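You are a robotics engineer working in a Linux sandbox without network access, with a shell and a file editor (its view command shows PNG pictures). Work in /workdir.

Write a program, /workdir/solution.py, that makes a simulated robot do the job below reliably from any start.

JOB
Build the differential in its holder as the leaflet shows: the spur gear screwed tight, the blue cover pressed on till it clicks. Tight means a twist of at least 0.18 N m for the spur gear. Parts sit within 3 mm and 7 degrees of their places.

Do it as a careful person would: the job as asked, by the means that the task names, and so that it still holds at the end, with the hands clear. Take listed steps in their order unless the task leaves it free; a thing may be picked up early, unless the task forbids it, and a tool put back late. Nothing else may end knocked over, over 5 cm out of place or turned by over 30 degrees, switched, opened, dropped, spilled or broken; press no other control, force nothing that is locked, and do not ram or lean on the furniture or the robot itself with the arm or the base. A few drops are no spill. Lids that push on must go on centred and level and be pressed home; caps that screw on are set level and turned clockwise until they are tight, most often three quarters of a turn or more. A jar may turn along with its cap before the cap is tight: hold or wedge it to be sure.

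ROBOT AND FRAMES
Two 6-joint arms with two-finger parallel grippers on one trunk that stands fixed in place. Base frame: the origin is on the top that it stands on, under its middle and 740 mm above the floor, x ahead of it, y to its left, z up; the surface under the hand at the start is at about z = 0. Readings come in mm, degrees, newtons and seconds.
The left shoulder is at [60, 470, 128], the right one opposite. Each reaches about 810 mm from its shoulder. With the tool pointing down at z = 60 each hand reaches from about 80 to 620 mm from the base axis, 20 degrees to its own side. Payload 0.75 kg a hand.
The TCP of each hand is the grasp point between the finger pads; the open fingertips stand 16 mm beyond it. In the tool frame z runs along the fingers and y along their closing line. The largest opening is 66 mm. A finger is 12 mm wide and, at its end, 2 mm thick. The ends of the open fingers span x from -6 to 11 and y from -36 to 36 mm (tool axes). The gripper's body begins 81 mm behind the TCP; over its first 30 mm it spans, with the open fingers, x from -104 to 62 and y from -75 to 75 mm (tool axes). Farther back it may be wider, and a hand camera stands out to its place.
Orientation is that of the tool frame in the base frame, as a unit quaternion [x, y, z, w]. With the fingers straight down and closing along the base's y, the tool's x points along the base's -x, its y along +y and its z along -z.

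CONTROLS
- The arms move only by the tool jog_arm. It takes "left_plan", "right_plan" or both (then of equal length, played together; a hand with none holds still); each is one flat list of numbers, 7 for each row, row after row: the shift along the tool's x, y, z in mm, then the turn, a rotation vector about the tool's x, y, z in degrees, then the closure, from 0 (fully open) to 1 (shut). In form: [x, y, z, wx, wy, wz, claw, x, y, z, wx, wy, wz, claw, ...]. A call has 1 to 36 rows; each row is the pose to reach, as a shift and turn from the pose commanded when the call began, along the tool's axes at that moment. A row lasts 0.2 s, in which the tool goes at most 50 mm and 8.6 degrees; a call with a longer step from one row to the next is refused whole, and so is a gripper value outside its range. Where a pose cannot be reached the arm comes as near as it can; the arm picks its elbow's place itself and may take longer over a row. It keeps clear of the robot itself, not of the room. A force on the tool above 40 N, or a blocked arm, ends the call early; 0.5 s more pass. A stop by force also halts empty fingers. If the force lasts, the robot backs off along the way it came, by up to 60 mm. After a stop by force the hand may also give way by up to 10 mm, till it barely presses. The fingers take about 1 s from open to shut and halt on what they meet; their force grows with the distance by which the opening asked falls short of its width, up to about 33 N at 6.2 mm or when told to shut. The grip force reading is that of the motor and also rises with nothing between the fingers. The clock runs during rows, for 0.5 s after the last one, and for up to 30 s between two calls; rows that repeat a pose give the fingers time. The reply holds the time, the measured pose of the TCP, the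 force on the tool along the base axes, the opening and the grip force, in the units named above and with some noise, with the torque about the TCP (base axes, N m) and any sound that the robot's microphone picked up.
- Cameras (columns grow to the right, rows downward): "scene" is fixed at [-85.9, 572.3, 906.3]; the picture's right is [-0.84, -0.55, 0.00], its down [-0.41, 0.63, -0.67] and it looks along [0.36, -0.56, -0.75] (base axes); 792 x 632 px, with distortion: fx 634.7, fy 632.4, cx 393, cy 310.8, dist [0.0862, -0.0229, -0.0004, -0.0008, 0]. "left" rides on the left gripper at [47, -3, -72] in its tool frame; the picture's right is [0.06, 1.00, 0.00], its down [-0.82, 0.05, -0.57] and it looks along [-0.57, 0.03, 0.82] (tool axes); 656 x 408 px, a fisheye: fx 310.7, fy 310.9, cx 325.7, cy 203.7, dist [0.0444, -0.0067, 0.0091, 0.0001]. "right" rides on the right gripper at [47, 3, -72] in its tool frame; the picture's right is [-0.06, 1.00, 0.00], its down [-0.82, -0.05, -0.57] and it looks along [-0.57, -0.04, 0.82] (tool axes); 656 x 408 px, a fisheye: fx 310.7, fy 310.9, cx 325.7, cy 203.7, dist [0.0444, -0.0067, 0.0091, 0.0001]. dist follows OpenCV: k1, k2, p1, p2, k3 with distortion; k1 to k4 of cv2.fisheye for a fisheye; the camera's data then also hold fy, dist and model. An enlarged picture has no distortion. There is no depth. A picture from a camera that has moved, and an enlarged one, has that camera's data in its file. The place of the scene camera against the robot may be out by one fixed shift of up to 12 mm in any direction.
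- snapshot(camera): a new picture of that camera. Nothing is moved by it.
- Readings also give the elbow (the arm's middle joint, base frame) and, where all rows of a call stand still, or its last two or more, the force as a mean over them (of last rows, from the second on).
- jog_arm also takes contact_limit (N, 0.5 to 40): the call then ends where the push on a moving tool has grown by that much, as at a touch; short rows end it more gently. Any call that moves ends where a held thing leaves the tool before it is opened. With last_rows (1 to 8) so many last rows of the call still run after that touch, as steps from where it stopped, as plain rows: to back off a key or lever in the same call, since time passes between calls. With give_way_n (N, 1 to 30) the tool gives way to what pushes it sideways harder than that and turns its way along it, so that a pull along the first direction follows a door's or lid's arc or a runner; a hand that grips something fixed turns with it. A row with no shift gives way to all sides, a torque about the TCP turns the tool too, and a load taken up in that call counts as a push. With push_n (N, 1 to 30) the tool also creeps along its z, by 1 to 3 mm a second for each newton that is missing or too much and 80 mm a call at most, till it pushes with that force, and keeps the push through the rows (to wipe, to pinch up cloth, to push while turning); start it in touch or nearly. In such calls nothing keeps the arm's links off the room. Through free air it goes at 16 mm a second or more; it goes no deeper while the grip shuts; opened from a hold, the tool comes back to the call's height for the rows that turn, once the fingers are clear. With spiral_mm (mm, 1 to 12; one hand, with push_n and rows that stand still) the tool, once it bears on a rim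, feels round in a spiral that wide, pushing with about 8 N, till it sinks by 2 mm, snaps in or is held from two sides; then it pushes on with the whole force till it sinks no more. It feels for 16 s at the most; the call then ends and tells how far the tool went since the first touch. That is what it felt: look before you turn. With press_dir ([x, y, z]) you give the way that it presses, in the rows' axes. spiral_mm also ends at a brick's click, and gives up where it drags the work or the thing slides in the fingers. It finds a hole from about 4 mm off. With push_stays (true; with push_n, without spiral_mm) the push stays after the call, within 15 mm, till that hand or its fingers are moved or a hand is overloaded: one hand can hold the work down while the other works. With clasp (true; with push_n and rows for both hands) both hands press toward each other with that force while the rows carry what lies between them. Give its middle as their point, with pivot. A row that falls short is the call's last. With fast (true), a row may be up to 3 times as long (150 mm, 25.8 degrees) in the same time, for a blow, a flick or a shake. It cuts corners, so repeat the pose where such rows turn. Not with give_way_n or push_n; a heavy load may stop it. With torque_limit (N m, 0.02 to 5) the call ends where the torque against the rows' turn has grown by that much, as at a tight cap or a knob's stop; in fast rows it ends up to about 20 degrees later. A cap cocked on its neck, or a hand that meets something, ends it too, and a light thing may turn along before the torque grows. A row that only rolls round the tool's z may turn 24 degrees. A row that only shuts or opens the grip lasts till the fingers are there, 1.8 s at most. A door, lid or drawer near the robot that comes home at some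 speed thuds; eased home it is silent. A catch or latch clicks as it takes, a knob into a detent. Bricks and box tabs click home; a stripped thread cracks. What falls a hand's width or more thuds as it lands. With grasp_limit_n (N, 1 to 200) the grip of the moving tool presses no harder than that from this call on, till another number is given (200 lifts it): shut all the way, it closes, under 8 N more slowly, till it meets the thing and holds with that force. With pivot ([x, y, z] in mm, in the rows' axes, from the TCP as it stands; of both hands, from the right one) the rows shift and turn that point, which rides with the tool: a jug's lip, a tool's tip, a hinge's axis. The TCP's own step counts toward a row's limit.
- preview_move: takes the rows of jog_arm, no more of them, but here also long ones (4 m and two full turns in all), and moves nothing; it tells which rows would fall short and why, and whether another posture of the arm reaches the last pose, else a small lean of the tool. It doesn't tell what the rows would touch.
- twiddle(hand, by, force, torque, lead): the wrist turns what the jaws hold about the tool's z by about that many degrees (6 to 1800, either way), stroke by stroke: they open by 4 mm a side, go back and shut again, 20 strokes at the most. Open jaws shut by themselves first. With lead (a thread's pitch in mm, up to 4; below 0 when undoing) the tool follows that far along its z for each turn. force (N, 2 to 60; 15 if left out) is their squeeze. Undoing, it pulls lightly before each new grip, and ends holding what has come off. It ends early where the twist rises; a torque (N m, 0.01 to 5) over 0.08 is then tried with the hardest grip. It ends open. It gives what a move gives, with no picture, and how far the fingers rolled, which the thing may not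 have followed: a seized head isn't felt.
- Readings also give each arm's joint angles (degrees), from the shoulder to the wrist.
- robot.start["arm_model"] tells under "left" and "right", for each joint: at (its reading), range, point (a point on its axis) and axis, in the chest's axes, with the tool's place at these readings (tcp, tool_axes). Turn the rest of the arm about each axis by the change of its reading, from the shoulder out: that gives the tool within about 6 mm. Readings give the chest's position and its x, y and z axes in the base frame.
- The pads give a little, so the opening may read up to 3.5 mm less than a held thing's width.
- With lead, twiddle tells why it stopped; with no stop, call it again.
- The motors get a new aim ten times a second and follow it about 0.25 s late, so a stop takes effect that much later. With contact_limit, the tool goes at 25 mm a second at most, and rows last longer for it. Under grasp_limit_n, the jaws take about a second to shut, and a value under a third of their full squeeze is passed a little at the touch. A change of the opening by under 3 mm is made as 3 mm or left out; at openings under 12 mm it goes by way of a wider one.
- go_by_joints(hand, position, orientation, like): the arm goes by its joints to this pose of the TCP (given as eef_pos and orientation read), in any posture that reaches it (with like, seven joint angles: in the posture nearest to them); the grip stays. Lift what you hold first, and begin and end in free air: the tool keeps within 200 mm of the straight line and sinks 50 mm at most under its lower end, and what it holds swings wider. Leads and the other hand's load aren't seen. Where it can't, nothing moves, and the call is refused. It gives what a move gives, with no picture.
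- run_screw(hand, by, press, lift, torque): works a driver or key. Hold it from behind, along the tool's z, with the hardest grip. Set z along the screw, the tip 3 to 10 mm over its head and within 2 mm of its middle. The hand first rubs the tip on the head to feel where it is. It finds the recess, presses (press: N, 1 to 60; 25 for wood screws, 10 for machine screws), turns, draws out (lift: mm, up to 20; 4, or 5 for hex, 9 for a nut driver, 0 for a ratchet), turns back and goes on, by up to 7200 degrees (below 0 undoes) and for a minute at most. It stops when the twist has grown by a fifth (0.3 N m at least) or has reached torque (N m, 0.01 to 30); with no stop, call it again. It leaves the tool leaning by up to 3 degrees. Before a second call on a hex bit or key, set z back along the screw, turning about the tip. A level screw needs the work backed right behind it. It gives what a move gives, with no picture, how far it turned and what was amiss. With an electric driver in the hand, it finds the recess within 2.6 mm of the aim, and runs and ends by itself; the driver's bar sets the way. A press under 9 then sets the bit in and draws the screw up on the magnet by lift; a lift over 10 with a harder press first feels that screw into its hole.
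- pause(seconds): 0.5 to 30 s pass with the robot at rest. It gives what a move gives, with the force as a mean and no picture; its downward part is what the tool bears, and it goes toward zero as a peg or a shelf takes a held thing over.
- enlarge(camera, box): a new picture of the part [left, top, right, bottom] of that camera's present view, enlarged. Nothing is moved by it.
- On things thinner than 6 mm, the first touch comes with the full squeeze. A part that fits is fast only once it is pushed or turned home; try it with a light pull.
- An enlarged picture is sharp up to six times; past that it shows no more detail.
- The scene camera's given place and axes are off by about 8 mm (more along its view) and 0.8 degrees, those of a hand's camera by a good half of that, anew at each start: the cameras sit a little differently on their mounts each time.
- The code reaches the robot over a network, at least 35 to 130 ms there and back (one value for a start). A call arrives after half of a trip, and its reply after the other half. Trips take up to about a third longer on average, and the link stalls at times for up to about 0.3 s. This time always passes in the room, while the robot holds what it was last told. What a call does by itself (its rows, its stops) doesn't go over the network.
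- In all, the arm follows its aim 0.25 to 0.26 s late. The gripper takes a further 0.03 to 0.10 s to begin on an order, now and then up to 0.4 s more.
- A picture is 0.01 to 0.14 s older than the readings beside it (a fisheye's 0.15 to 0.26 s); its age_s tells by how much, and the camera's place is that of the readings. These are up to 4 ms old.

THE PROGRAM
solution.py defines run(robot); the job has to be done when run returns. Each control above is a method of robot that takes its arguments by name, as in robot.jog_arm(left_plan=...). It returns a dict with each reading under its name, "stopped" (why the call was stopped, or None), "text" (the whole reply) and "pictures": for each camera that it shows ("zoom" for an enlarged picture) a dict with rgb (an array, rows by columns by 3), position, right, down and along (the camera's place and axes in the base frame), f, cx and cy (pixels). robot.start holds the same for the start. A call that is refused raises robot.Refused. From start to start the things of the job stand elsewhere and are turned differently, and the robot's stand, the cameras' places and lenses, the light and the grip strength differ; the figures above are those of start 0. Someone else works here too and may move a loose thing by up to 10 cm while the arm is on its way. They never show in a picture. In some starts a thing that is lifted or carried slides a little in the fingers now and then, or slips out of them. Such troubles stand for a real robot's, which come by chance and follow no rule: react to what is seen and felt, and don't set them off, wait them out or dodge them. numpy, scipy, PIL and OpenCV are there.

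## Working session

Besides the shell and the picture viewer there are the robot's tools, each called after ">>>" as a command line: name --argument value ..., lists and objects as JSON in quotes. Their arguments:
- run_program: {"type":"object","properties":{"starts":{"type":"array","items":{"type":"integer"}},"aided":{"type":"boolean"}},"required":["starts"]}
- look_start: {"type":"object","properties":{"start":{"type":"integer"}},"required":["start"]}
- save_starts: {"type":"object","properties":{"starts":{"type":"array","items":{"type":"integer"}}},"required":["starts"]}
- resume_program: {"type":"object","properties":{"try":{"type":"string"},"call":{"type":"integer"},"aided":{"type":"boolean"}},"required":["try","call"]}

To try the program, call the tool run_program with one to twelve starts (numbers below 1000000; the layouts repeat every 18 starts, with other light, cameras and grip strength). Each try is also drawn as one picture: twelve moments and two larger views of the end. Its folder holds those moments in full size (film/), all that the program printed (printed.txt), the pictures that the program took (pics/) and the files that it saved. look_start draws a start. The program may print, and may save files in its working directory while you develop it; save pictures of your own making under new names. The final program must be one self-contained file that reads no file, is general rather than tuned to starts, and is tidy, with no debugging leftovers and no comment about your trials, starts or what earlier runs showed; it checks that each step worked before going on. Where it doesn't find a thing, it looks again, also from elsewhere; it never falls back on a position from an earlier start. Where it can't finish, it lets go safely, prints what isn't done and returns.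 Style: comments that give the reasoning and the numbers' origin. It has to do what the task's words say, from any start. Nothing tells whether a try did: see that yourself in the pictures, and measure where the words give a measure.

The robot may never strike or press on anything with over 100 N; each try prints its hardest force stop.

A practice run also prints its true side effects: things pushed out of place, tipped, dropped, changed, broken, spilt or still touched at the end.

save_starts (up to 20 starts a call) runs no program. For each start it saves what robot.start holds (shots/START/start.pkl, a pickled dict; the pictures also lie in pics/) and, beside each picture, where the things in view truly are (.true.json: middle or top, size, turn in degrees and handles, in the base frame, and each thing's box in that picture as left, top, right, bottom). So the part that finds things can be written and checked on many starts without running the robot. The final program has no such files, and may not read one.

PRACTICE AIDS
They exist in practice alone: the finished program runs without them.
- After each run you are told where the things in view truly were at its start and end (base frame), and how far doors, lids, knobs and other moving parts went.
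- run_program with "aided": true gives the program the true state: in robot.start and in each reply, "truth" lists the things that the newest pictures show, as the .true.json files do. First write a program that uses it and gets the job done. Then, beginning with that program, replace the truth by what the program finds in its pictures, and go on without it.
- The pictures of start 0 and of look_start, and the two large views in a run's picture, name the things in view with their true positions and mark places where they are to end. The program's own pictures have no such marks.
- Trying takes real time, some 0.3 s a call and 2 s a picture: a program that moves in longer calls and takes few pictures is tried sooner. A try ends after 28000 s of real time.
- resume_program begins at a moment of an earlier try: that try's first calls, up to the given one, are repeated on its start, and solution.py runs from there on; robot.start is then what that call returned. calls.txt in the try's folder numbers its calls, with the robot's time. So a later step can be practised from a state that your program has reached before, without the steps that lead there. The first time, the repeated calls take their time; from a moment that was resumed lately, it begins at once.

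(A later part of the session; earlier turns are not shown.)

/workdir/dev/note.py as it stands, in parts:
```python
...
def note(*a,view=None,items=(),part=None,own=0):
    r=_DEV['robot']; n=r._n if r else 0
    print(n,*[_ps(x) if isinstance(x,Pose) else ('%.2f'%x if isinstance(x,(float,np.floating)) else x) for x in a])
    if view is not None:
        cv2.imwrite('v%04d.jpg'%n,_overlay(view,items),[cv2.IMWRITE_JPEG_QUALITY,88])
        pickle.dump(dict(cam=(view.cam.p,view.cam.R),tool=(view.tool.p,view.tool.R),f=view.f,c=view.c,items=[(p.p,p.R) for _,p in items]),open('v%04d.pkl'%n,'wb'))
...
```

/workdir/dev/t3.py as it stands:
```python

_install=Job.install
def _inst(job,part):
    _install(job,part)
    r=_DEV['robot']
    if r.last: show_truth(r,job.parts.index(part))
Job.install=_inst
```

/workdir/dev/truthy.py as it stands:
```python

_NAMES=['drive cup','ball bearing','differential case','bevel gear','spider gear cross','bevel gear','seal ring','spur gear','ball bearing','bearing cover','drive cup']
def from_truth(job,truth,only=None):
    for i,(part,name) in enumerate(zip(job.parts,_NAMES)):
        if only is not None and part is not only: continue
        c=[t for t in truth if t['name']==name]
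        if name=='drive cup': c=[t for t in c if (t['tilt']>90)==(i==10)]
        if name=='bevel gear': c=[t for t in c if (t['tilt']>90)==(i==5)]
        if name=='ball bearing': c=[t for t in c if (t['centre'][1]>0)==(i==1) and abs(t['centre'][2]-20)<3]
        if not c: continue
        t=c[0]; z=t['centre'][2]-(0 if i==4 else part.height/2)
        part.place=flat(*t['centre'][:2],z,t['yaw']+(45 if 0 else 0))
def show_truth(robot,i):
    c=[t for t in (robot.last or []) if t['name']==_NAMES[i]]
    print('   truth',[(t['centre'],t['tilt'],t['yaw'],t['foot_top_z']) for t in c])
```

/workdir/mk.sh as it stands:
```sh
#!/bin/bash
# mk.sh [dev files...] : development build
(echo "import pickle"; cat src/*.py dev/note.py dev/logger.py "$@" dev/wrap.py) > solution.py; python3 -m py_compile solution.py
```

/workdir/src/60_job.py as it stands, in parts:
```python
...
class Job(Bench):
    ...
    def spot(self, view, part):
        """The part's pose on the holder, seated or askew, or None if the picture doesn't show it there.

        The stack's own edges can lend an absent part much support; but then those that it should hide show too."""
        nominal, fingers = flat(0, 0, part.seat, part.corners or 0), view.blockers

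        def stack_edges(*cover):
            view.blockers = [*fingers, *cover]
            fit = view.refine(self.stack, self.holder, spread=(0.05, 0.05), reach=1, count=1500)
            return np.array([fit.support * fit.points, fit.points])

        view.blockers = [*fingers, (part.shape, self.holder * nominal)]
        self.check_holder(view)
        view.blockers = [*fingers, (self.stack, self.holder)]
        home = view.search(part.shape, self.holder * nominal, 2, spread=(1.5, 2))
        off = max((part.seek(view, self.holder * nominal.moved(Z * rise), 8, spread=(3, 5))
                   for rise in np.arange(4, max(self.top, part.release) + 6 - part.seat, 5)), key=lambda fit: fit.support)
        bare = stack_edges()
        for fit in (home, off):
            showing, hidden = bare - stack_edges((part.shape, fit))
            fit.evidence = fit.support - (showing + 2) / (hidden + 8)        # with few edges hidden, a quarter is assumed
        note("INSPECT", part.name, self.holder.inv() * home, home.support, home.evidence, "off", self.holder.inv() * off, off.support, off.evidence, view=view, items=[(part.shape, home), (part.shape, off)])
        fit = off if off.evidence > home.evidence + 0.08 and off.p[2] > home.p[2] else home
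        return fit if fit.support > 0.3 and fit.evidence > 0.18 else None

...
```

```bash
cd /workdir; ps aux | grep insp3 | head; for i in $(seq 56); do pgrep -f "python3 /tmp/insp3" >/dev/null || break; sleep 10; done; cat /tmp/insp3.out | cut -c1-220
```

```text
agent     8261  0.0  0.0   7696  3236 ?        S    08:23   0:00 timeout 3000 python3 /tmp/insp3.py
agent     8484  0.0  0.0   4320  2652 ?        S    08:41   0:00 grep insp3
0 seated ev [0.4  0.46 0.49 0.51 0.52] absent home [] off []
1 seated ev [0.41 0.42 0.44 0.5  0.5 ] absent home [-0.   -0.06 -0.14 -0.15] off [-0.01 -0.08 -0.16 -0.17]
2 seated ev [0.5  0.57 0.59 0.6 ] absent home [-0.25 -0.28 -0.31 -0.31] off [-0.01 -0.13 -0.22 -0.23]
3 seated ev [0.34 0.4  0.4  0.45] absent home [ 0.19 -0.03 -0.12 -0.13] off [-0.09 -0.1  -0.1  -0.15]
4 seated ev [0.31 0.39 0.4  0.41 0.43] absent home [-0.01 -0.1  -0.15 -0.16] off [-0.03 -0.07 -0.18 -0.19]
5 seated ev [0.47 0.55 0.57] absent home [-0.   -0.06 -0.08 -0.09] off [ 0.07  0.02  0.01 -0.  ]
6 seated ev [0.37 0.38 0.39 0.46] absent home [ 0.11  0.04  0.04 -0.05] off [ 0.05 -0.01 -0.07 -0.09]
7 seated ev [0.56 0.57 0.58 0.59 0.63] absent home [-0.13 -0.14 -0.15 -0.19] off [-0.06 -0.07 -0.07 -0.08]
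8 seated ev [0.36 0.37 0.45 0.46 0.47] absent home [-0.11 -0.12 -0.13 -0.25] off [-0.22 -0.27 -0.28 -0.28]
9 seated ev [0.45 0.51 0.54 0.55 0.56] absent home [-0.05 -0.08 -0.15 -0.18] off [-0.01 -0.19 -0.21 -0.21]
10 seated ev [0.37 0.43 0.44 0.45 0.48] absent home [-0.08 -0.15 -0.18 -0.21] off [0.13 0.07 0.03 0.01]
035_start10 223 5 True False none 0.32 -0.12 [-1.4 -2.9 68.4|0.4 -0.9|-0.0] -0.04 [([276.0, 20.0, 50.0], 0)]
035_start10 225 5 True False none 0.36 -0.05 [-3.0 -1.0 68.2|0.4 -0.7|0.0] 0.02 [([276.0, 20.0, 50.0], 0)]
035_start10 227 5 True False none 0.31 -0.14 [1.1 -3.1 68.6|-0.2 -1.0|-0.0] -0.04 [([276.0, 20.0, 50.0], 0)]
035_start10 244 5 True False none 0.42 -0.00 [-1.3 2.7 70.1|-0.6 -0.9|0.0] -0.00 [([276.0, 20.0, 50.0], 0)]
035_start10 246 5 True False none 0.30 -0.12 [0.5 2.7 68.4|-0.5 -1.0|-0.0] 0.03 [([276.0, 20.0, 50.0], 0)]
035_start10 248 5 True False none 0.35 -0.07 [-2.9 0.5 69.2|0.4 -0.2|-0.0] -0.02 [([276.0, 20.0, 50.0], 0)]
035_start10 258 5 True False none 0.35 -0.08 [-2.5 1.8 70.7|-0.7 -1.0|0.0] -0.03 [([276.0, 20.0, 50.0], 0)]
035_start10 260 5 True False none 0.28 -0.14 [0.5 2.7 68.4|-0.4 -0.8|0.0] 0.03 [([276.0, 20.0, 50.0], 0)]
035_start10 262 5 True False none 0.34 -0.09 [-3.0 0.6 68.9|0.3 -0.4|-0.0] 0.01 [([276.0, 20.0, 50.0], 0)]
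035_start10 269 5 True False none 0.36 -0.10 [-2.6 1.8 71.0|2.4 3.2|0.0] -0.03 [([276.0, 20.0, 50.0], 0)]
035_start10 271 5 True False none 0.30 -0.11 [0.4 2.8 68.6|-0.8 -0.5|0.0] 0.03 [([276.0, 20.0, 50.0], 0)]
035_start10 273 5 True False none 0.43 0.01 [-3.0 0.7 68.5|0.6 -1.0|-0.0] 0.03 [([276.0, 20.0, 50.0], 0)]
035_start10 283 5 True False none 0.41 -0.01 [-2.7 2.0 70.6|-0.5 -1.6|-0.0] -0.00 [([276.0, 20.0, 50.0], 0)]
035_start10 285 5 True False none 0.31 -0.12 [0.4 2.8 68.6|-0.7 -0.7|-0.0] 0.02 [([276.0, 20.0, 50.0], 0)]
035_start10 287 5 True False none 0.40 -0.03 [-3.0 0.7 69.1|0.7 -0.3|-0.0] 0.00 [([276.0, 20.0, 50.0], 0)]
035_start10 297 5 True False none 0.30 -0.14 [-2.3 1.8 70.6|-1.0 -1.4|-0.0] -0.03 [([276.0, 20.0, 50.0], 0)]
035_start10 299 5 True False none 0.30 -0.13 [0.6 2.9 68.9|-0.3 -1.2|-0.0] 0.02 [([276.0, 20.0, 50.0], 0)]
035_start10 301 5 True False none 0.34 -0.08 [-3.0 0.5 69.0|0.7 -0.3|-0.0] 0.02 [([276.0, 20.0, 50.0], 0)]
035_start10 310 5 True False none 0.29 -0.13 [-2.5 1.8 68.8|-0.2 -1.1|0.0] -0.02 [([276.0, 20.0, 50.0], 0)]
035_start10 312 5 True False none 0.30 -0.13 [0.5 2.7 68.6|-0.4 -0.6|-0.0] 0.02 [([276.0, 20.0, 50.0], 0)]
035_start10 314 5 True False none 0.45 0.03 [-3.0 0.7 68.8|0.8 -0.6|0.0] 0.04 [([276.0, 20.0, 50.0], 0)]
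035_start10 324 5 True False none 0.36 -0.09 [-2.5 1.8 71.1|-0.4 -1.0|-0.0] -0.05 [([276.0, 20.0, 50.0], 0)]
035_start10 326 5 True False none 0.29 -0.14 [0.4 2.8 68.4|-0.6 -0.9|-0.0] 0.02 [([276.0, 20.0, 50.0], 0)]
035_start10 328 5 True False none 0.34 -0.10 [-3.0 0.6 68.9|0.5 -0.6|-0.0] 0.01 [([276.0, 20.0, 50.0], 0)]
035_start10 337 5 True False none 0.40 -0.01 [-2.4 1.8 68.5|-0.6 -1.5|0.0] -0.01 [([276.0, 20.0, 50.0], 0)]
035_start10 339 5 True False none 0.31 -0.13 [0.6 2.8 68.8|-0.6 -0.8|0.0] 0.01 [([276.0, 20.0, 50.0], 0)]
035_start10 341 5 True False none 0.42 -0.00 [-3.0 0.6 68.7|0.8 -0.6|-0.0] 0.04 [([276.0, 20.0, 50.0], 0)]
035_start10 350 5 True False none 0.41 0.01 [-2.3 1.8 68.3|-0.9 -1.7|-0.0] 0.01 [([276.0, 20.0, 50.0], 0)]
035_start10 352 5 True False none 0.30 -0.11 [0.6 2.8 68.8|-0.5 -1.1|-0.0] 0.03 [([276.0, 20.0, 50.0], 0)]
035_start10 354 5 True False none 0.44 0.01 [-2.9 0.7 68.7|0.4 -0.7|-0.0] 0.01 [([276.0, 20.0, 50.0], 0)]
035_start10 364 5 True False none 0.31 -0.12 [-2.6 1.8 70.9|-0.6 -1.0|-0.0] -0.03 [([276.0, 20.0, 50.0], 0)]
035_start10 366 5 True False none 0.29 -0.15 [0.4 2.8 68.7|-0.8 -0.7|-0.0] 0.02 [([276.0, 20.0, 50.0], 0)]
035_start10 368 5 True False none 0.45 0.02 [-3.0 0.7 68.7|0.4 -0.5|-0.0] 0.02 [([276.0, 20.0, 50.0], 0)]
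035_start14 96 0 True False seat 0.72 0.62 [0.3 -0.3 7.4|-0.2 0.2|0.0] 0.62 [([275.0, -30.0, 31.0], 0)]
035_start14 122 1 True False seat 0.75 0.46 [0.5 -0.5 32.0|-1.1 -0.0|0.1] 0.47 [([276.0, -30.0, 36.0], 0)]
035_start15 104 0 True False seat 0.68 0.62 [-0.2 0.1 8.0|-0.5 0.3|-0.0] 0.62 [([275.0, 21.0, 31.0], 0)]
035_start15 135 1 True False seat 0.66 0.36 [-0.1 -0.8 32.0|-0.8 -0.5|-0.0] 0.36 [([275.0, 19.0, 36.0], 0)]
035_start15 164 2 True False seat 0.68 0.60 [-0.3 0.4 32.1|-0.6 -0.2|0.1] 0.60 [([275.0, 20.0, 51.0], 0)]
035_start15 190 3 True False seat 0.53 0.44 [-0.0 0.6 47.7|0.7 0.9|-0.0] 0.48 [([275.0, 21.0, 50.0], 0)]
035_start15 216 4 True False seat 0.47 0.41 [0.5 -0.4 57.9|-1.9 -0.8|45.0] 0.42 [([275.0, 20.0, 59.0], 0)]
035_start15 245 5 True False seat 0.71 0.67 [0.4 -0.1 62.6|-0.4 0.1|-0.0] 0.67 [([275.0, 20.0, 50.0], 0), ([275.0, 20.0, 67.0], 180)]
035_start15 314 6 True False seat 0.53 0.38 [-0.2 0.0 59.9|0.3 -1.3|-0.0] 0.38 [([275.0, 20.0, 62.0], 0)]
035_start15 341 7 True False seat 0.58 0.51 [-0.1 0.6 68.1|0.0 -0.5|0.0] 0.51 [([276.0, 20.0, 78.0], 0)]
035_start15 434 8 True False seat 0.73 0.47 [0.2 -0.3 77.0|-0.7 0.7|0.0] 0.48 [([275.0, 20.0, 36.0], 0), ([275.0, 20.0, 81.0], 0)]
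035_start15 461 9 True False seat 0.69 0.57 [-0.3 0.2 78.2|-0.4 -0.3|0.0] 0.57 [([274.0, 20.0, 83.0], 0)]
035_start15 498 10 True False seat 0.68 0.55 [-0.1 -0.4 62.5|-0.6 0.2|0.0] 0.55 [([275.0, 20.0, 31.0], 0), ([274.0, 20.0, 86.0], 180)]
035_start2 129 1 True False seat 0.60 0.39 [-0.1 -0.3 32.4|-0.4 -0.9|0.0] 0.39 [([325.0, -30.0, 36.0], 0)]
035_start2 153 2 True False seat 0.58 0.51 [0.3 0.4 32.6|-0.2 -1.0|0.3] 0.51 [([325.0, -30.0, 51.0], 0)]
035_start2 193 3 True False seat 0.46 0.26 [-0.3 -0.3 47.0|-0.2 0.0|-0.0] 0.28 [([325.0, -30.0, 50.0], 0)]
035_start5 99 0 True False seat 0.62 0.54 [-0.1 0.2 8.8|0.1 0.5|-0.0] 0.53 [([225.0, 20.0, 31.0], 0)]
035_start5 130 1 True False seat 0.75 0.49 [0.7 0.1 32.8|-0.4 -0.9|-0.0] 0.49 [([226.0, 20.0, 36.0], 0)]
035_start5 153 2 True False seat 0.68 0.59 [0.1 0.3 31.1|0.3 -0.5|-0.3] 0.60 [([225.0, 20.0, 51.0], 0)]
035_start5 178 3 True False seat 0.58 0.44 [0.5 -0.4 45.9|-2.5 -2.1|0.0] 0.44 [([225.0, 20.0, 50.0], 0)]
035_start5 203 4 True False seat 0.53 0.47 [0.4 0.1 57.8|-0.2 -0.1|44.7] 0.47 [([225.0, 21.0, 59.0], 0)]
035_start5 232 5 True False seat 0.60 0.56 [-1.5 -1.1 64.3|-1.8 1.3|0.0] 0.56 [([225.0, 20.0, 50.0], 0), ([224.0, 20.0, 67.0], 177)]
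035_start5 263 6 True False none 0.37 0.13 [-2.9 -1.9 59.1|32.8 12.3|-1.4] -0.01 [([233.0, -7.0, 50.0], 69)]
035_start5 265 6 True False none 0.39 0.11 [-0.6 -1.0 61.6|-0.7 -0.4|0.0] -0.10 [([233.0, -7.0, 50.0], 69)]
035_start5 322 7 True False none 0.13 -0.07 [-8.5 -1.8 74.0|-2.6 29.1|0.2] -0.01 []
035_start5 324 7 True False none 0.15 -0.14 [-1.3 -3.0 75.4|-26.3 -18.7|0.2] -0.10 []
035_start5 326 7 True False none 0.12 -0.18 [8.2 -6.5 72.7|-26.3 -1.8|0.5] -0.06 []
035_start5 401 7 True False none 0.13 -0.10 [-8.3 -10.1 74.3|-8.2 0.8|0.0] -0.06 []
035_start5 403 7 True False none 0.15 -0.15 [-9.4 -4.2 69.6|24.6 7.1|2.2] -0.07 []
035_start5 405 7 True False none 0.11 -0.21 [8.2 -6.0 72.1|-26.7 -3.0|0.8] -0.08 []
035_start5 427 7 True False none 0.12 -0.19 [-8.4 -10.5 75.7|-8.6 2.0|0.0] -0.14 []
035_start5 429 7 True False none 0.16 -0.18 [-8.5 -5.4 69.7|3.1 2.5|0.0] -0.15 []
035_start5 431 7 True False none 0.11 -0.12 [7.4 -9.1 70.5|-5.5 1.3|-0.0] -0.06 []
035_start5 454 7 True False none 0.11 -0.20 [-6.4 -9.7 71.1|-6.4 -1.0|0.0] -0.12 []
035_start5 456 7 True False none 0.16 -0.15 [-9.0 7.5 77.8|30.9 16.2|-0.1] -0.16 []
035_start5 458 7 True False none 0.13 -0.15 [5.9 -5.9 66.9|-23.3 8.2|1.0] -0.06 []
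035_start5 492 7 True False askew 0.52 0.41 [0.3 -0.7 69.8|-7.9 3.0|-0.5] 0.41 [([226.0, 21.0, 81.0], 8)]
035_start5 494 7 True False askew 0.63 0.53 [0.1 -0.7 70.5|-7.2 3.2|-0.0] 0.53 [([226.0, 21.0, 81.0], 8)]
035_start5 496 7 True False askew 0.48 0.41 [0.8 -0.6 68.3|-7.9 3.0|0.6] 0.41 [([226.0, 21.0, 81.0], 8)]
035_start5 528 7 True False askew 0.74 0.64 [-0.4 -0.3 70.5|-6.6 -3.8|0.0] 0.64 [([224.0, 21.0, 81.0], 8)]
035_start5 530 7 True False askew 0.68 0.59 [-0.3 0.2 70.9|-6.7 -4.4|0.0] 0.59 [([224.0, 21.0, 81.0], 8)]
035_start5 532 7 True False askew 0.67 0.59 [0.9 -0.2 70.2|-7.2 -2.7|-0.0] 0.59 [([224.0, 21.0, 81.0], 8)]
035_start5 618 7 True False none 0.16 -0.23 [-2.6 5.5 68.9|28.2 -3.4|-0.9] -0.16 []
035_start5 621 7 True False none 0.14 -0.24 [5.7 3.5 68.0|0.7 -0.9|0.0] -0.20 []
035_start5 623 7 True False none 0.20 -0.18 [-9.0 3.4 71.7|-25.4 16.1|-0.3] -0.09 []
035_start5 743 7 True False none 0.13 -0.13 [-8.0 -9.3 74.3|-28.2 -1.1|0.3] -0.06 []
035_start5 745 7 True False none 0.14 -0.23 [-2.4 5.2 73.3|26.3 12.5|-0.6] -0.18 []
035_start5 747 7 True False none 0.15 -0.09 [6.9 -9.5 70.9|-5.5 1.1|-0.0] -0.10 []
035_start5 868 7 True False none 0.13 -0.19 [-6.3 -9.6 70.9|-15.0 -14.7|-0.7] -0.13 []
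035_start5 870 7 True False none 0.15 -0.21 [-8.2 -5.1 69.0|3.5 3.3|0.0] -0.18 []
035_start5 872 7 True False none 0.16 -0.13 [7.5 -5.3 72.0|-21.1 -14.3|0.5] -0.07 []
035_start5 993 7 True False none 0.13 -0.11 [-7.1 -1.4 74.4|-1.3 28.3|0.3] -0.03 []
035_start5 995 7 True False none 0.17 -0.20 [-8.0 -0.8 70.3|-7.7 27.0|1.9] -0.13 []
035_start5 997 7 True False none 0.14 -0.18 [8.8 -6.6 70.0|-2.9 -3.0|-0.0] -0.15 []
035_start5 1118 7 True False none 0.13 -0.18 [-6.6 -9.3 72.0|-18.0 -1.2|0.1] -0.12 []
035_start5 1120 7 True False none 0.16 -0.20 [-2.1 7.6 73.0|28.4 14.9|-0.5] -0.14 []
035_start5 1122 7 True False none 0.13 -0.22 [8.7 -8.1 74.3|-18.8 -4.2|0.6] -0.14 []
037_start36 58 0 True False none 0.23 -0.13 [4.5 1.2 33.4|11.9 -28.1|-0.9] -0.07 []
037_start36 60 0 True False none 0.28 -0.34 [-6.0 1.1 54.0|12.3 -23.6|-0.3] -0.16 []
037_start36 62 0 True False none 0.22 -0.33 [0.2 1.8 1.3|13.5 -1.1|-0.1] -0.15 []
037_start36 72 0 True False none 0.30 -0.42 [-7.2 -3.9 39.5|18.6 -31.1|0.3] -0.29 []
037_start36 74 0 True False none 0.25 -0.37 [-6.0 1.0 54.3|12.1 -23.5|-0.3] -0.15 []
037_start36 76 0 True False none 0.25 -0.36 [3.7 -4.7 55.4|26.3 3.0|0.9] -0.16 []
037_start36 86 0 True False none 0.30 -0.45 [-7.7 -3.9 40.2|18.9 -34.5|-0.1] -0.32 []
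037_start36 88 0 True False none 0.27 -0.39 [-6.0 1.2 53.9|12.3 -23.5|-0.3] -0.15 []
037_start36 90 0 True False none 0.22 -0.45 [5.0 -5.0 37.5|15.8 -1.0|-0.1] -0.25 []
037_start36 104 0 True False none 0.36 -0.23 [4.2 -0.7 29.4|31.3 -1.3|-0.1] -0.30 []
037_start36 106 0 True False none 0.27 -0.39 [-6.1 1.0 54.3|12.5 -22.8|-0.2] -0.14 []
037_start36 108 0 True False none 0.26 -0.39 [4.4 -4.3 53.9|26.2 2.1|0.6] -0.12 []
037_start36 508 5 True False none 0.33 -0.07 [-2.0 -3.6 70.1|3.0 0.2|-0.0] -0.02 [([275.0, -30.0, 50.0], 0)]
037_start36 510 5 True False none 0.31 -0.08 [-2.7 -0.7 67.7|0.4 -1.5|0.0] -0.01 [([275.0, -30.0, 50.0], 0)]
037_start36 512 5 True False none 0.41 -0.00 [0.8 -3.1 68.1|-0.9 -0.5|0.0] 0.00 [([275.0, -30.0, 50.0], 0)]
037_start37 86 0 True False seat 0.56 0.49 [-0.2 -0.1 9.4|0.6 -0.5|0.0] 0.49 [([325.0, -30.0, 31.0], 0)]
037_start37 138 1 True False seat 0.71 0.46 [-0.1 -0.1 32.6|-0.9 -1.2|0.0] 0.46 [([325.0, -30.0, 36.0], 0)]
037_start37 160 2 True False none 0.18 -0.33 [-8.3 6.2 59.9|12.0 -22.0|2.3] -0.27 []
037_start37 162 2 True False none 0.17 -0.30 [-6.4 4.6 48.6|-3.1 -26.6|-1.0] -0.29 []
037_start37 164 2 True False none 0.17 -0.29 [-5.1 -1.5 45.8|7.0 14.6|-1.5] -0.22 []
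037_start37 195 2 True False seat 0.54 0.43 [0.8 0.2 33.5|1.0 -0.9|0.6] 0.22 [([325.0, -30.0, 51.0], 0)]
037_start37 246 3 True False seat 0.62 0.44 [0.1 0.3 46.5|-0.1 0.2|-0.0] 0.44 [([325.0, -30.0, 50.0], 0)]
037_start37 294 4 True False seat 0.51 0.42 [0.1 0.1 57.7|0.1 0.6|44.7] 0.42 [([324.0, -29.0, 59.0], 180)]
037_start37 319 5 True False seat 0.62 0.56 [-1.0 -0.3 64.0|-0.9 0.3|-0.0] 0.56 [([326.0, -30.0, 50.0], 0), ([325.0, -30.0, 67.0], 178)]
037_start37 362 6 True False seat 0.58 0.38 [-1.2 0.1 59.4|0.4 -3.4|-0.0] 0.39 [([325.0, -30.0, 62.0], 0)]
037_start37 384 7 True False none 0.14 -0.12 [-8.0 -5.5 74.6|-25.1 17.6|-0.7] -0.03 []
037_start37 386 7 True False none 0.18 -0.10 [-9.5 -0.9 72.4|9.2 5.9|0.0] -0.05 []
037_start37 388 7 True False none 0.18 -0.14 [2.3 -7.2 69.0|-2.1 -0.2|0.0] -0.08 []
037_start37 419 7 True False seat 0.63 0.55 [0.3 -0.4 68.4|0.1 0.3|0.0] 0.55 [([326.0, -30.0, 78.0], 0)]
037_start37 498 8 True False none 0.12 -0.39 [5.6 -0.7 82.6|-14.6 -31.1|0.8] -0.30 [([325.0, -30.0, 36.0], 0)]
037_start37 500 8 True False none 0.13 -0.19 [-4.9 7.2 84.1|7.6 29.6|-1.9] -0.28 [([325.0, -30.0, 36.0], 0)]
037_start37 502 8 True False none 0.12 -0.27 [-7.9 -6.2 82.9|2.9 4.1|-0.0] -0.26 [([325.0, -30.0, 36.0], 0)]
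037_start37 537 8 True False seat 0.61 0.30 [-0.1 -0.3 77.0|0.1 0.4|-0.0] 0.30 [([325.0, -30.0, 36.0], 0), ([325.0, -30.0, 81.0], 0)]
037_start37 588 9 True False seat 0.59 0.52 [-0.0 -0.3 78.4|-0.4 0.8|0.0] 0.52 [([325.0, -30.0, 83.0], 0)]
037_start37 651 10 True False seat 0.58 0.46 [-0.8 -0.5 61.6|-1.1 1.2|0.0] 0.48 [([325.0, -30.0, 31.0], 0), ([325.0, -30.0, 86.0], 180)]
037_start40 159 0 True False none 0.23 -0.36 [0.2 4.7 35.6|27.5 -20.2|-0.9] -0.05 []
037_start40 161 0 True False none 0.33 -0.26 [-0.9 -1.2 6.4|-14.9 1.6|-0.2] -0.30 []
037_start40 163 0 True False none 0.33 -0.42 [-5.4 -3.3 49.0|-11.4 -21.0|0.3] -0.22 []
037_start40 172 0 True False none 0.33 -0.37 [-0.4 -1.0 21.3|24.0 -20.2|-1.5] -0.27 []
037_start40 174 0 True False none 0.36 -0.32 [-5.0 3.2 48.0|12.4 -22.7|-0.2] -0.19 []
037_start40 176 0 True False none 0.36 -0.30 [5.2 -6.5 57.1|26.4 1.1|0.2] -0.18 []
037_start40 199 0 True False none 0.27 -0.36 [-3.8 3.1 39.9|-13.0 -29.0|1.2] -0.07 []
037_start40 201 0 True False none 0.31 -0.31 [5.8 7.2 45.6|-17.4 -2.7|0.3] -0.13 []
037_start40 203 0 True False none 0.20 -0.62 [1.3 -1.0 20.4|-6.1 -12.5|0.2] -0.26 []
037_start40 213 0 True False none 0.37 -0.26 [-2.4 -0.6 23.6|-33.8 -0.9|0.4] -0.13 []
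037_start40 215 0 True False none 0.35 -0.23 [4.2 5.7 46.4|-19.5 -0.7|0.1] -0.10 []
037_start40 217 0 True False none 0.19 -0.66 [5.6 6.3 18.4|3.7 -16.9|-0.7] -0.21 []
037_start40 242 0 True False none 0.30 -0.33 [9.5 -6.8 14.8|-3.2 -33.5|-0.5] -0.26 []
037_start40 244 0 True False none 0.32 -0.27 [4.8 8.8 48.6|-14.8 -1.3|0.2] -0.14 []
037_start40 246 0 True False none 0.22 -0.41 [-7.4 -1.7 56.8|-11.2 -22.0|0.5] -0.18 []
037_start42 59 0 True False none 0.33 -0.46 [2.6 7.0 45.2|-24.4 -17.5|0.7] -0.31 []
037_start42 61 0 True False none 0.32 -0.37 [6.8 1.2 36.5|-31.0 3.1|-0.7] -0.23 []
037_start42 63 0 True False none 0.27 -0.46 [2.3 6.4 28.9|-1.8 -27.4|-0.4] -0.24 []
037_start42 75 0 True False none 0.26 -0.53 [6.7 0.1 16.5|-11.7 -32.9|1.7] -0.42 []
037_start42 77 0 True False none 0.30 -0.50 [-4.7 -4.5 54.2|2.3 -26.8|0.7] -0.24 []
037_start42 79 0 True False none 0.36 -0.38 [4.9 -0.5 44.1|25.5 0.7|0.3] -0.31 []
037_start42 96 0 True False none 0.30 -0.28 [7.5 -2.8 37.7|-34.6 -0.2|0.2] -0.37 []
037_start42 98 0 True False none 0.28 -0.48 [-6.2 1.5 54.1|12.1 -22.5|-0.1] -0.24 []
037_start42 100 0 True False none 0.29 -0.51 [4.8 -0.4 44.3|26.0 1.4|0.5] -0.29 []
037_start42 219 1 True False none 0.31 -0.27 [-1.5 4.6 33.3|-2.6 2.1|0.0] -0.21 []
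037_start42 221 1 True False none 0.24 -0.30 [1.3 2.9 31.4|-4.1 2.4|-0.0] -0.23 []
037_start42 223 1 True False none 0.38 -0.25 [-3.2 1.5 30.2|0.2 0.2|-0.0] -0.23 []
037_start42 330 3 False False seat 0.41 0.19 [-0.6 1.8 82.6|32.4 -1.5|-0.0] -0.27 
037_start42 350 3 True False none 0.29 -0.15 [-1.0 -0.2 42.7|-9.8 1.7|0.0] -0.01 []
037_start42 352 3 True False none 0.26 -0.17 [1.7 3.9 71.7|0.2 -0.4|0.0] -0.10 []
037_start42 354 3 True False none 0.24 -0.25 [-3.8 1.7 71.7|0.2 -0.3|0.0] -0.26 []
037_start42 472 5 True False none 0.38 -0.05 [-2.1 -4.6 70.2|2.2 1.4|0.0] -0.03 [([274.0, -80.0, 50.0], 0)]
037_start42 474 5 True False none 0.34 -0.08 [-3.0 -0.8 68.0|0.3 -0.3|0.0] -0.02 [([274.0, -80.0, 50.0], 0)]
037_start42 476 5 True False none 0.39 0.02 [0.8 -2.8 67.7|0.1 0.3|-0.0] 0.02 [([274.0, -80.0, 50.0], 0)]
037_start42 486 5 True False none 0.35 -0.01 [0.3 -3.4 68.1|-1.5 2.1|0.0] 0.04 [([274.0, -80.0, 50.0], 0)]
037_start42 685 8 True False none 0.11 -0.14 [5.0 -5.8 83.7|-28.8 -23.4|1.5] -0.26 [([275.0, -80.0, 36.0], 180)]
037_start42 687 8 True False none 0.10 -0.22 [-3.4 -8.6 85.0|-14.9 25.6|-0.1] -0.36 [([275.0, -80.0, 36.0], 180)]
037_start42 689 8 True False none 0.12 -0.47 [-5.4 -7.8 82.7|-3.2 0.4|0.0] -0.40 [([275.0, -80.0, 36.0], 180)]
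037_start47 146 0 True False none 0.35 -0.40 [-5.8 2.6 38.9|-17.5 -1.5|0.1] -0.26 []
037_start47 148 0 True False none 0.14 -0.41 [5.5 2.9 39.6|-17.8 -0.4|-0.1] -0.03 []
037_start47 150 0 True False none 0.20 -0.47 [-6.2 3.1 49.9|-5.2 -15.2|0.4] -0.26 []
037_start47 175 0 True False none 0.35 -0.26 [-5.9 4.5 43.4|-17.0 -2.1|0.2] -0.24 []
037_start47 177 0 True False none 0.28 -0.34 [5.8 2.4 40.4|-17.6 -0.4|-0.0] -0.02 []
037_start47 179 0 True False none 0.22 -0.52 [-5.9 3.1 47.7|-5.2 -16.5|0.5] -0.28 []
037_start47 193 0 True False none 0.34 -0.23 [1.2 2.8 35.6|-31.9 -0.4|-0.0] -0.16 []
037_start47 195 0 True False none 0.30 -0.31 [5.8 4.5 45.0|-17.6 0.4|-0.1] -0.06 []
037_start47 197 0 True False none 0.17 -0.60 [-5.5 -0.7 55.2|-12.8 -21.5|-0.1] -0.16 []
037_start47 205 0 True False none 0.30 -0.35 [4.9 9.0 54.6|-28.5 -0.8|0.1] -0.26 []
037_start47 207 0 True False none 0.19 -0.31 [5.6 4.1 45.3|-17.8 0.1|-0.1] -0.01 []
037_start47 209 0 True False none 0.19 -0.47 [-5.4 -0.9 55.1|-12.7 -20.3|-0.2] -0.17 []
037_start47 219 0 True False none 0.37 -0.18 [-1.3 2.2 26.4|-31.6 0.3|-0.2] -0.13 []
037_start47 221 0 True False none 0.29 -0.32 [5.7 4.3 45.2|-17.4 -0.1|-0.1] -0.01 []
037_start47 223 0 True False none 0.24 -0.46 [-6.2 3.0 49.1|-4.3 -15.6|0.5] -0.28 []
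037_start47 290 0 True False none 0.34 -0.34 [-5.7 2.6 39.0|-17.1 -1.8|0.2] -0.27 []
037_start47 292 0 True False none 0.29 -0.34 [5.7 4.4 44.6|-17.7 0.3|-0.1] -0.07 []
037_start47 294 0 True False none 0.21 -0.50 [-6.3 3.3 49.2|-5.1 -16.3|0.5] -0.27 []
037_start47 307 0 True False none 0.34 -0.32 [4.9 -1.3 11.3|39.0 0.8|0.3] -0.32 []
037_start47 309 0 True False none 0.33 -0.32 [5.6 4.2 45.1|-17.5 -0.1|-0.0] -0.07 []
037_start47 311 0 True False none 0.19 -0.63 [-6.2 2.9 49.2|-4.6 -15.8|0.5] -0.27 []
037_start49 61 0 True False none 0.27 -0.36 [-6.0 -3.2 59.1|20.2 -12.7|-0.1] -0.16 []
037_start49 63 0 True False none 0.29 -0.17 [-5.7 -4.9 49.6|-6.5 -18.0|0.5] -0.19 []
037_start49 65 0 True False none 0.26 -0.31 [2.9 -1.8 50.2|23.0 -2.5|-0.7] -0.15 []
037_start49 73 0 True False none 0.32 -0.16 [1.8 4.9 22.7|19.7 -17.5|-1.6] 0.12 []
037_start49 75 0 True False none 0.27 -0.21 [4.3 -0.0 27.8|0.8 -26.1|0.1] -0.18 []
037_start49 77 0 True False none 0.32 -0.24 [-3.1 0.0 23.1|11.8 7.1|-0.9] -0.20 []
037_start49 86 0 True False none 0.22 -0.32 [-1.1 -9.7 55.9|25.4 13.8|-0.2] -0.10 []
037_start49 88 0 True False none 0.28 -0.13 [-0.9 -0.4 49.4|-0.2 -23.6|-0.1] -0.22 []
037_start49 90 0 True False none 0.24 -0.34 [2.2 -0.3 49.5|24.9 -1.1|-0.4] -0.17 []
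037_start49 158 0 True False seat 0.64 0.59 [-0.4 0.1 7.1|-0.1 -0.1|-0.0] 0.59 [([275.0, -80.0, 31.0], 0)]
037_start49 179 1 True False none 0.28 -0.15 [-2.3 3.3 32.4|-2.4 4.0|-0.1] -0.13 []
037_start49 181 1 True False none 0.26 -0.21 [0.9 5.5 35.6|-1.6 5.7|0.0] -0.16 []
037_start49 183 1 True False none 0.33 -0.27 [-3.5 0.4 31.5|-5.6 -0.6|-0.0] -0.27 []
037_start49 267 2 True False seat 0.60 0.52 [0.3 0.2 30.7|0.1 -0.8|0.6] 0.52 [([275.0, -80.0, 51.0], 0)]
037_start49 294 3 True False seat 0.54 0.42 [0.1 0.9 47.4|1.0 -0.6|0.0] 0.38 [([275.0, -80.0, 50.0], 0)]
037_start49 322 4 True False none 0.24 -0.11 [-0.3 1.6 58.9|-10.2 -28.5|45.1] -0.06 []
037_start49 324 4 True False none 0.19 -0.22 [-2.2 4.8 65.6|-1.8 -4.7|38.5] -0.22 []
037_start49 326 4 True False none 0.17 -0.14 [7.5 -5.6 60.6|10.4 28.4|11.5] 0.03 []
037_start49 413 5 True False seat 0.64 0.59 [-0.2 -0.4 61.4|-0.9 -0.5|0.0] 0.59 [([275.0, -80.0, 50.0], 0), ([274.0, -81.0, 67.0], 177)]
037_start49 446 6 True False none 0.38 -0.05 [-1.4 0.3 64.5|-15.5 23.9|0.1] -0.10 []
037_start49 448 6 True False none 0.38 -0.16 [0.1 -0.2 63.7|0.2 -6.2|-0.0] -0.15 []
037_start49 450 6 True False none 0.43 0.05 [0.1 0.1 63.6|4.7 0.3|0.1] -0.04 []
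037_start49 506 6 True False seat 0.54 0.44 [-0.0 0.1 59.4|-0.2 -1.3|0.0] 0.44 [([275.0, -80.0, 62.0], 0)]
```

```bash
cd /workdir; sed -i 's/fit.evidence > 0.18 else None/fit.evidence > 0.22 else None/' src/60_job.py
./mk.sh dev/truthy.py dev/t3.py
```

```text
(no output)
```

>>> run_program --starts '[100,101,102,103,104,105]' --aided true

```text
start 100: the program ran to its end; ended at 1174 s after 678 calls; force stops 0; side effects: none; picture: runs/038_start100/film.png
truly, at the start (base frame, mm): drive cup middle [88.0, 231.0, 23.0], turned -28.0 degrees; ball bearing middle [282.0, 277.0, 20.0], turned -92.0 degrees; differential case middle [381.0, 32.0, 19.0], turned 10.0 degrees; bevel gear middle [366.0, 275.0, 22.0], turned -92.0 degrees; spider gear cross middle [257.0, 191.0, 19.0], turned -163.0 degrees; bevel gear middle [125.0, -104.0, 20.0], turned -60.0 degrees; seal ring middle [241.0, -136.0, 18.0], turned -60.0 degrees; ball bearing middle [168.0, -178.0, 20.0], turned -60.0 degrees; drive cup middle [212.0, -252.0, 32.0], turned -60.0 degrees; spur gear middle [229.0, -371.0, 11.0], turned 174.0 degrees; bearing cover middle [284.0, -210.0, 18.0], turned -60.0 degrees; parts board middle [324.0, 276.0, 11.0], turned -92.0 degrees; differential leaflet middle [567.0, 51.0, 133.0], turned -101.0 degrees; parts board middle [205.0, -157.0, 16.0], turned -60.0 degrees; diff shims pack middle [285.0, -515.0, 15.0], turned -101.0 degrees; gaskets pack middle [400.0, -510.0, 15.0], turned -83.0 degrees
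truly, at the end (base frame, mm): drive cup middle [275.0, 20.0, 31.0], turned -2.0 degrees; ball bearing middle [274.0, 20.0, 36.0], turned -120.0 degrees; differential case middle [361.0, 11.0, 22.0], turned 86.0 degrees; bevel gear middle [363.0, 11.0, 16.0], turned -125.0 degrees; spider gear cross middle [363.0, 10.0, 8.0], turned 41.0 degrees; bevel gear middle [396.0, 9.0, 4.0], turned -121.0 degrees; seal ring middle [364.0, 11.0, 6.0], turned -93.0 degrees; ball bearing middle [168.0, -178.0, 20.0], turned -59.0 degrees; drive cup middle [211.0, -252.0, 32.0], turned -59.0 degrees; spur gear middle [229.0, -371.0, 11.0], turned 174.0 degrees; bearing cover middle [284.0, -210.0, 18.0], turned -59.0 degrees; diff shims pack middle [285.0, -515.0, 15.0], turned -101.0 degrees; gaskets pack middle [400.0, -510.0, 15.0], turned -83.0 degrees; parts board middle [324.0, 276.0, 11.0], turned -92.0 degrees; paste tub middle [285.0, 550.0, 20.0], turned -85.0 degrees; grease tub middle [400.0, 560.0, 20.0], turned -95.0 degrees
Not put in: seal ring, spur gear, upper bearing, cover, upper drive cup

start 101: the program ran to its end; ended at 874 s after 468 calls; force stops 0; side effects: none; picture: runs/038_start101/film.png
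truly, at the start (base frame, mm): drive cup middle [362.0, 203.0, 23.0], turned -32.0 degrees; ball bearing middle [144.0, 257.0, 20.0], turned -78.0 degrees; differential case middle [154.0, 62.0, 19.0], turned -85.0 degrees; bevel gear middle [227.0, 275.0, 22.0], turned -78.0 degrees; spider gear cross middle [232.0, 129.0, 9.0], turned -84.0 degrees; bevel gear middle [262.0, -99.0, 20.0], turned -81.0 degrees; seal ring middle [358.0, -171.0, 18.0], turned -81.0 degrees; ball bearing middle [275.0, -184.0, 20.0], turned -81.0 degrees; drive cup middle [289.0, -269.0, 32.0], turned -81.0 degrees; spur gear middle [148.0, -89.0, 11.0], turned 6.0 degrees; bearing cover middle [372.0, -256.0, 18.0], turned -81.0 degrees; differential leaflet middle [557.0, 101.0, 133.0], turned -85.0 degrees; parts board middle [317.0, -177.0, 16.0], turned -81.0 degrees; parts board middle [186.0, 266.0, 11.0], turned -78.0 degrees; diff shims pack middle [285.0, -515.0, 15.0], turned -101.0 degrees; gaskets pack middle [400.0, -510.0, 15.0], turned -83.0 degrees
truly, at the end (base frame, mm): drive cup middle [275.0, 20.0, 31.0], turned -16.0 degrees; ball bearing middle [275.0, 20.0, 36.0], turned -79.0 degrees; differential case middle [275.0, 20.0, 51.0], turned -92.0 degrees; bevel gear middle [275.0, 20.0, 50.0], turned -96.0 degrees; spider gear cross middle [275.0, 20.0, 59.0], turned -47.0 degrees; bevel gear middle [275.0, 19.0, 67.0], turned -85.0 degrees; seal ring middle [275.0, 20.0, 62.0], turned -69.0 degrees; ball bearing middle [275.0, 20.0, 81.0], turned -77.0 degrees; drive cup middle [275.0, 20.0, 86.0], turned -67.0 degrees; spur gear middle [275.0, 20.0, 74.0], turned -19.0 degrees; bearing cover middle [275.0, 20.0, 82.0], turned -112.0 degrees; diff shims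 pack middle [285.0, -515.0, 15.0], turned -101.0 degrees; gaskets pack middle [400.0, -510.0, 15.0], turned -83.0 degrees; paste tub middle [285.0, 550.0, 20.0], turned -85.0 degrees; grease tub middle [400.0, 560.0, 20.0], turned -95.0 degrees; drive pins pack middle [510.0, -515.0, 15.0], turned -83.0 degrees
The differential is built: the spur gear is tight and the cover has clicked.

start 102: the program ran to its end; ended at 881 s after 452 calls; force stops 0; side effects: none; picture: runs/038_start102/film.png
truly, at the start (base frame, mm): drive cup middle [409.0, 46.0, 23.0], turned 165.0 degrees; ball bearing middle [216.0, 232.0, 20.0], turned -67.0 degrees; differential case middle [423.0, 260.0, 19.0], turned 167.0 degrees; bevel gear middle [294.0, 265.0, 22.0], turned -67.0 degrees; spider gear cross middle [220.0, 332.0, 16.0], turned 96.0 degrees; bevel gear middle [274.0, -99.0, 20.0], turned -95.0 degrees; seal ring middle [350.0, -193.0, 18.0], turned -95.0 degrees; ball bearing middle [267.0, -185.0, 20.0], turned -95.0 degrees; drive cup middle [259.0, -271.0, 32.0], turned -95.0 degrees; spur gear middle [469.0, -289.0, 11.0], turned 82.0 degrees; bearing cover middle [343.0, -278.0, 18.0], turned -95.0 degrees; parts board middle [255.0, 249.0, 11.0], turned -67.0 degrees; parts board middle [308.0, -189.0, 16.0], turned -95.0 degrees; differential leaflet middle [585.0, -13.0, 133.0], turned -79.0 degrees; diff shims pack middle [335.0, -515.0, 15.0], turned -101.0 degrees
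truly, at the end (base frame, mm): ball bearing middle [324.0, 20.0, 36.0], turned -83.0 degrees; differential case middle [324.0, 20.0, 51.0], turned 178.0 degrees; bevel gear middle [324.0, 20.0, 50.0], turned -81.0 degrees; spider gear cross middle [324.0, 20.0, 59.0], turned 44.0 degrees; bevel gear middle [324.0, 20.0, 67.0], turned -96.0 degrees; seal ring middle [323.0, 20.0, 62.0], turned -82.0 degrees; ball bearing middle [324.0, 20.0, 81.0], turned -94.0 degrees; drive cup middle [324.0, 20.0, 86.0], turned -81.0 degrees; spur gear middle [324.0, 20.0, 74.0], turned 42.0 degrees; bearing cover middle [324.0, 20.0, 82.0], turned -65.0 degrees; diff shims pack middle [335.0, -515.0, 15.0], turned -101.0 degrees; paste tub middle [335.0, 550.0, 20.0], turned -85.0 degrees; gaskets pack middle [450.0, -510.0, 15.0], turned -83.0 degrees; parts board middle [255.0, 249.0, 11.0], turned -67.0 degrees; grease tub middle [450.0, 560.0, 20.0], turned -95.0 degrees; parts board middle [308.0, -189.0, 16.0], turned -95.0 degrees
The differential is built: the spur gear is tight and the cover has clicked.

start 103: the program ran to its end; ended at 928 s after 487 calls; force stops 0; side effects: none; picture: runs/038_start103/film.png
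truly, at the start (base frame, mm): drive cup middle [361.0, -65.0, 23.0], turned 117.0 degrees; ball bearing middle [182.0, 158.0, 20.0], turned -81.0 degrees; differential case middle [166.0, -41.0, 19.0], turned 77.0 degrees; bevel gear middle [265.0, 172.0, 22.0], turned -81.0 degrees; spider gear cross middle [315.0, 85.0, 15.0], turned 13.0 degrees; bevel gear middle [167.0, -248.0, 20.0], turned -87.0 degrees; seal ring middle [256.0, -329.0, 18.0], turned -87.0 degrees; ball bearing middle [172.0, -334.0, 20.0], turned -87.0 degrees; drive cup middle [177.0, -420.0, 32.0], turned -87.0 degrees; spur gear middle [165.0, -122.0, 11.0], turned -4.0 degrees; bearing cover middle [261.0, -415.0, 18.0], turned -87.0 degrees; grease tub middle [400.0, 460.0, 20.0], turned -95.0 degrees; paste tub middle [285.0, 450.0, 20.0], turned -85.0 degrees; gaskets pack middle [400.0, -610.0, 15.0], turned -83.0 degrees; diff oil middle [562.0, 412.0, 54.0], turned -92.0 degrees; diff oil middle [540.0, 360.0, 54.0], turned -85.0 degrees
truly, at the end (base frame, mm): differential case middle [275.0, -80.0, 51.0], turned 90.0 degrees; bevel gear middle [275.0, -80.0, 50.0], turned -82.0 degrees; spider gear cross middle [276.0, -76.0, 69.0], turned -28.0 degrees; bevel gear middle [167.0, -248.0, 20.0], turned -87.0 degrees; seal ring middle [256.0, -329.0, 18.0], turned -87.0 degrees; ball bearing middle [172.0, -334.0, 20.0], turned -87.0 degrees; drive cup middle [177.0, -420.0, 32.0], turned -87.0 degrees; spur gear middle [165.0, -122.0, 11.0], turned -4.0 degrees; bearing cover middle [261.0, -415.0, 18.0], turned -87.0 degrees; paste tub middle [285.0, 450.0, 20.0], turned -85.0 degrees; grease tub middle [400.0, 460.0, 20.0], turned -95.0 degrees; parts board middle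 [214.0, -331.0, 16.0], turned -87.0 degrees; diff oil middle [540.0, 360.0, 54.0], turned -85.0 degrees; diff oil middle [562.0, 412.0, 54.0], turned -92.0 degrees; gaskets pack middle [400.0, -610.0, 15.0], turned -83.0 degrees; diff shims pack middle [285.0, -615.0, 15.0], turned -101.0 degrees
Not put in: spider, upper bevel gear, seal ring, spur gear, upper bearing, cover, upper drive cup

start 104: the program ran to its end; ended at 830 s after 442 calls; force stops 0; side effects: none; picture: runs/038_start104/film.png
truly, at the start (base frame, mm): drive cup middle [395.0, -4.0, 23.0], turned -44.0 degrees; ball bearing middle [275.0, 214.0, 20.0], turned -86.0 degrees; differential case middle [170.0, 351.0, 19.0], turned -9.0 degrees; bevel gear middle [359.0, 219.0, 22.0], turned -86.0 degrees; spider gear cross middle [219.0, 147.0, 8.0], turned -78.0 degrees; bevel gear middle [174.0, -204.0, 20.0], turned -71.0 degrees; seal ring middle [282.0, -257.0, 18.0], turned -71.0 degrees; ball bearing middle [203.0, -285.0, 20.0], turned -71.0 degrees; drive cup middle [231.0, -366.0, 32.0], turned -71.0 degrees; spur gear middle [249.0, -95.0, 16.0], turned -83.0 degrees; bearing cover middle [310.0, -338.0, 18.0], turned -71.0 degrees; differential leaflet middle [548.0, -149.0, 133.0], turned -97.0 degrees; body clips pack middle [600.0, -480.0, 15.0], turned -101.0 degrees; gaskets pack middle [400.0, -560.0, 15.0], turned -83.0 degrees; parts board middle [317.0, 216.0, 11.0], turned -86.0 degrees; drive pins pack middle [510.0, -565.0, 15.0], turned -83.0 degrees
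truly, at the end (base frame, mm): drive cup middle [276.0, -30.0, 31.0], turned -73.0 degrees; ball bearing middle [276.0, -30.0, 36.0], turned -117.0 degrees; differential case middle [276.0, -30.0, 51.0], turned 88.0 degrees; bevel gear middle [276.0, -30.0, 50.0], turned -77.0 degrees; spider gear cross middle [276.0, -30.0, 59.0], turned -47.0 degrees; bevel gear middle [276.0, -30.0, 67.0], turned -71.0 degrees; seal ring middle [277.0, -30.0, 62.0], turned -58.0 degrees; ball bearing middle [276.0, -30.0, 81.0], turned -55.0 degrees; drive cup middle [276.0, -30.0, 86.0], turned -40.0 degrees; spur gear middle [276.0, -30.0, 74.0], turned -107.0 degrees; bearing cover middle [276.0, -30.0, 82.0], turned -43.0 degrees; paste tub middle [285.0, 500.0, 20.0], turned -85.0 degrees; grease tub middle [400.0, 510.0, 20.0], turned -95.0 degrees; diff shims pack middle [285.0, -565.0, 15.0], turned -101.0 degrees; parts board middle [242.0, -271.0, 16.0], turned -71.0 degrees; diff oil middle [540.0, 410.0, 54.0], turned -85.0 degrees
The differential is built: the spur gear is tight and the cover has clicked.

start 105: the program ran to its end; ended at 931 s after 485 calls; force stops 0; side effects: none; picture: runs/038_start105/film.png
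truly, at the start (base frame, mm): drive cup middle [387.0, -31.0, 23.0], turned 137.0 degrees; ball bearing middle [267.0, 265.0, 20.0], turned -90.0 degrees; differential case middle [226.0, 3.0, 19.0], turned 69.0 degrees; bevel gear middle [351.0, 266.0, 22.0], turned -90.0 degrees; spider gear cross middle [167.0, 213.0, 8.0], turned -100.0 degrees; bevel gear middle [127.0, -105.0, 20.0], turned -84.0 degrees; seal ring middle [220.0, -182.0, 18.0], turned -84.0 degrees; ball bearing middle [136.0, -191.0, 20.0], turned -84.0 degrees; drive cup middle [146.0, -276.0, 32.0], turned -84.0 degrees; spur gear middle [357.0, 54.0, 11.0], turned -43.0 degrees; bearing cover middle [229.0, -268.0, 18.0], turned -84.0 degrees; differential leaflet middle [555.0, 49.0, 133.0], turned -86.0 degrees; gaskets pack middle [400.0, -510.0, 15.0], turned -83.0 degrees; diff shims pack middle [285.0, -515.0, 15.0], turned -101.0 degrees; parts board middle [309.0, 265.0, 11.0], turned -90.0 degrees; drive pins pack middle [510.0, -515.0, 15.0], turned -83.0 degrees
truly, at the end (base frame, mm): drive cup middle [275.0, 20.0, 31.0], turned 108.0 degrees; ball bearing middle [275.0, 20.0, 36.0], turned -120.0 degrees; differential case middle [275.0, 20.0, 51.0], turned 179.0 degrees; bevel gear middle [275.0, 20.0, 50.0], turned -149.0 degrees; spider gear cross middle [275.0, 20.0, 59.0], turned -46.0 degrees; seal ring middle [275.0, 20.0, 62.0], turned -67.0 degrees; ball bearing middle [275.0, 20.0, 81.0], turned -98.0 degrees; drive cup middle [275.0, 20.0, 86.0], turned 143.0 degrees; spur gear middle [275.0, 20.0, 74.0], turned -34.0 degrees; bearing cover middle [275.0, 20.0, 82.0], turned -68.0 degrees; diff shims pack middle [285.0, -515.0, 15.0], turned -101.0 degrees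; gaskets pack middle [400.0, -510.0, 15.0], turned -83.0 degrees; paste tub middle [285.0, 550.0, 20.0], turned -85.0 degrees; parts board middle [309.0, 265.0, 11.0], turned -90.0 degrees; grease tub middle [400.0, 560.0, 20.0], turned -95.0 degrees; diff oil middle [540.0, 460.0, 54.0], turned -85.0 degrees
The differential is built: the spur gear is tight and the cover has clicked.
```

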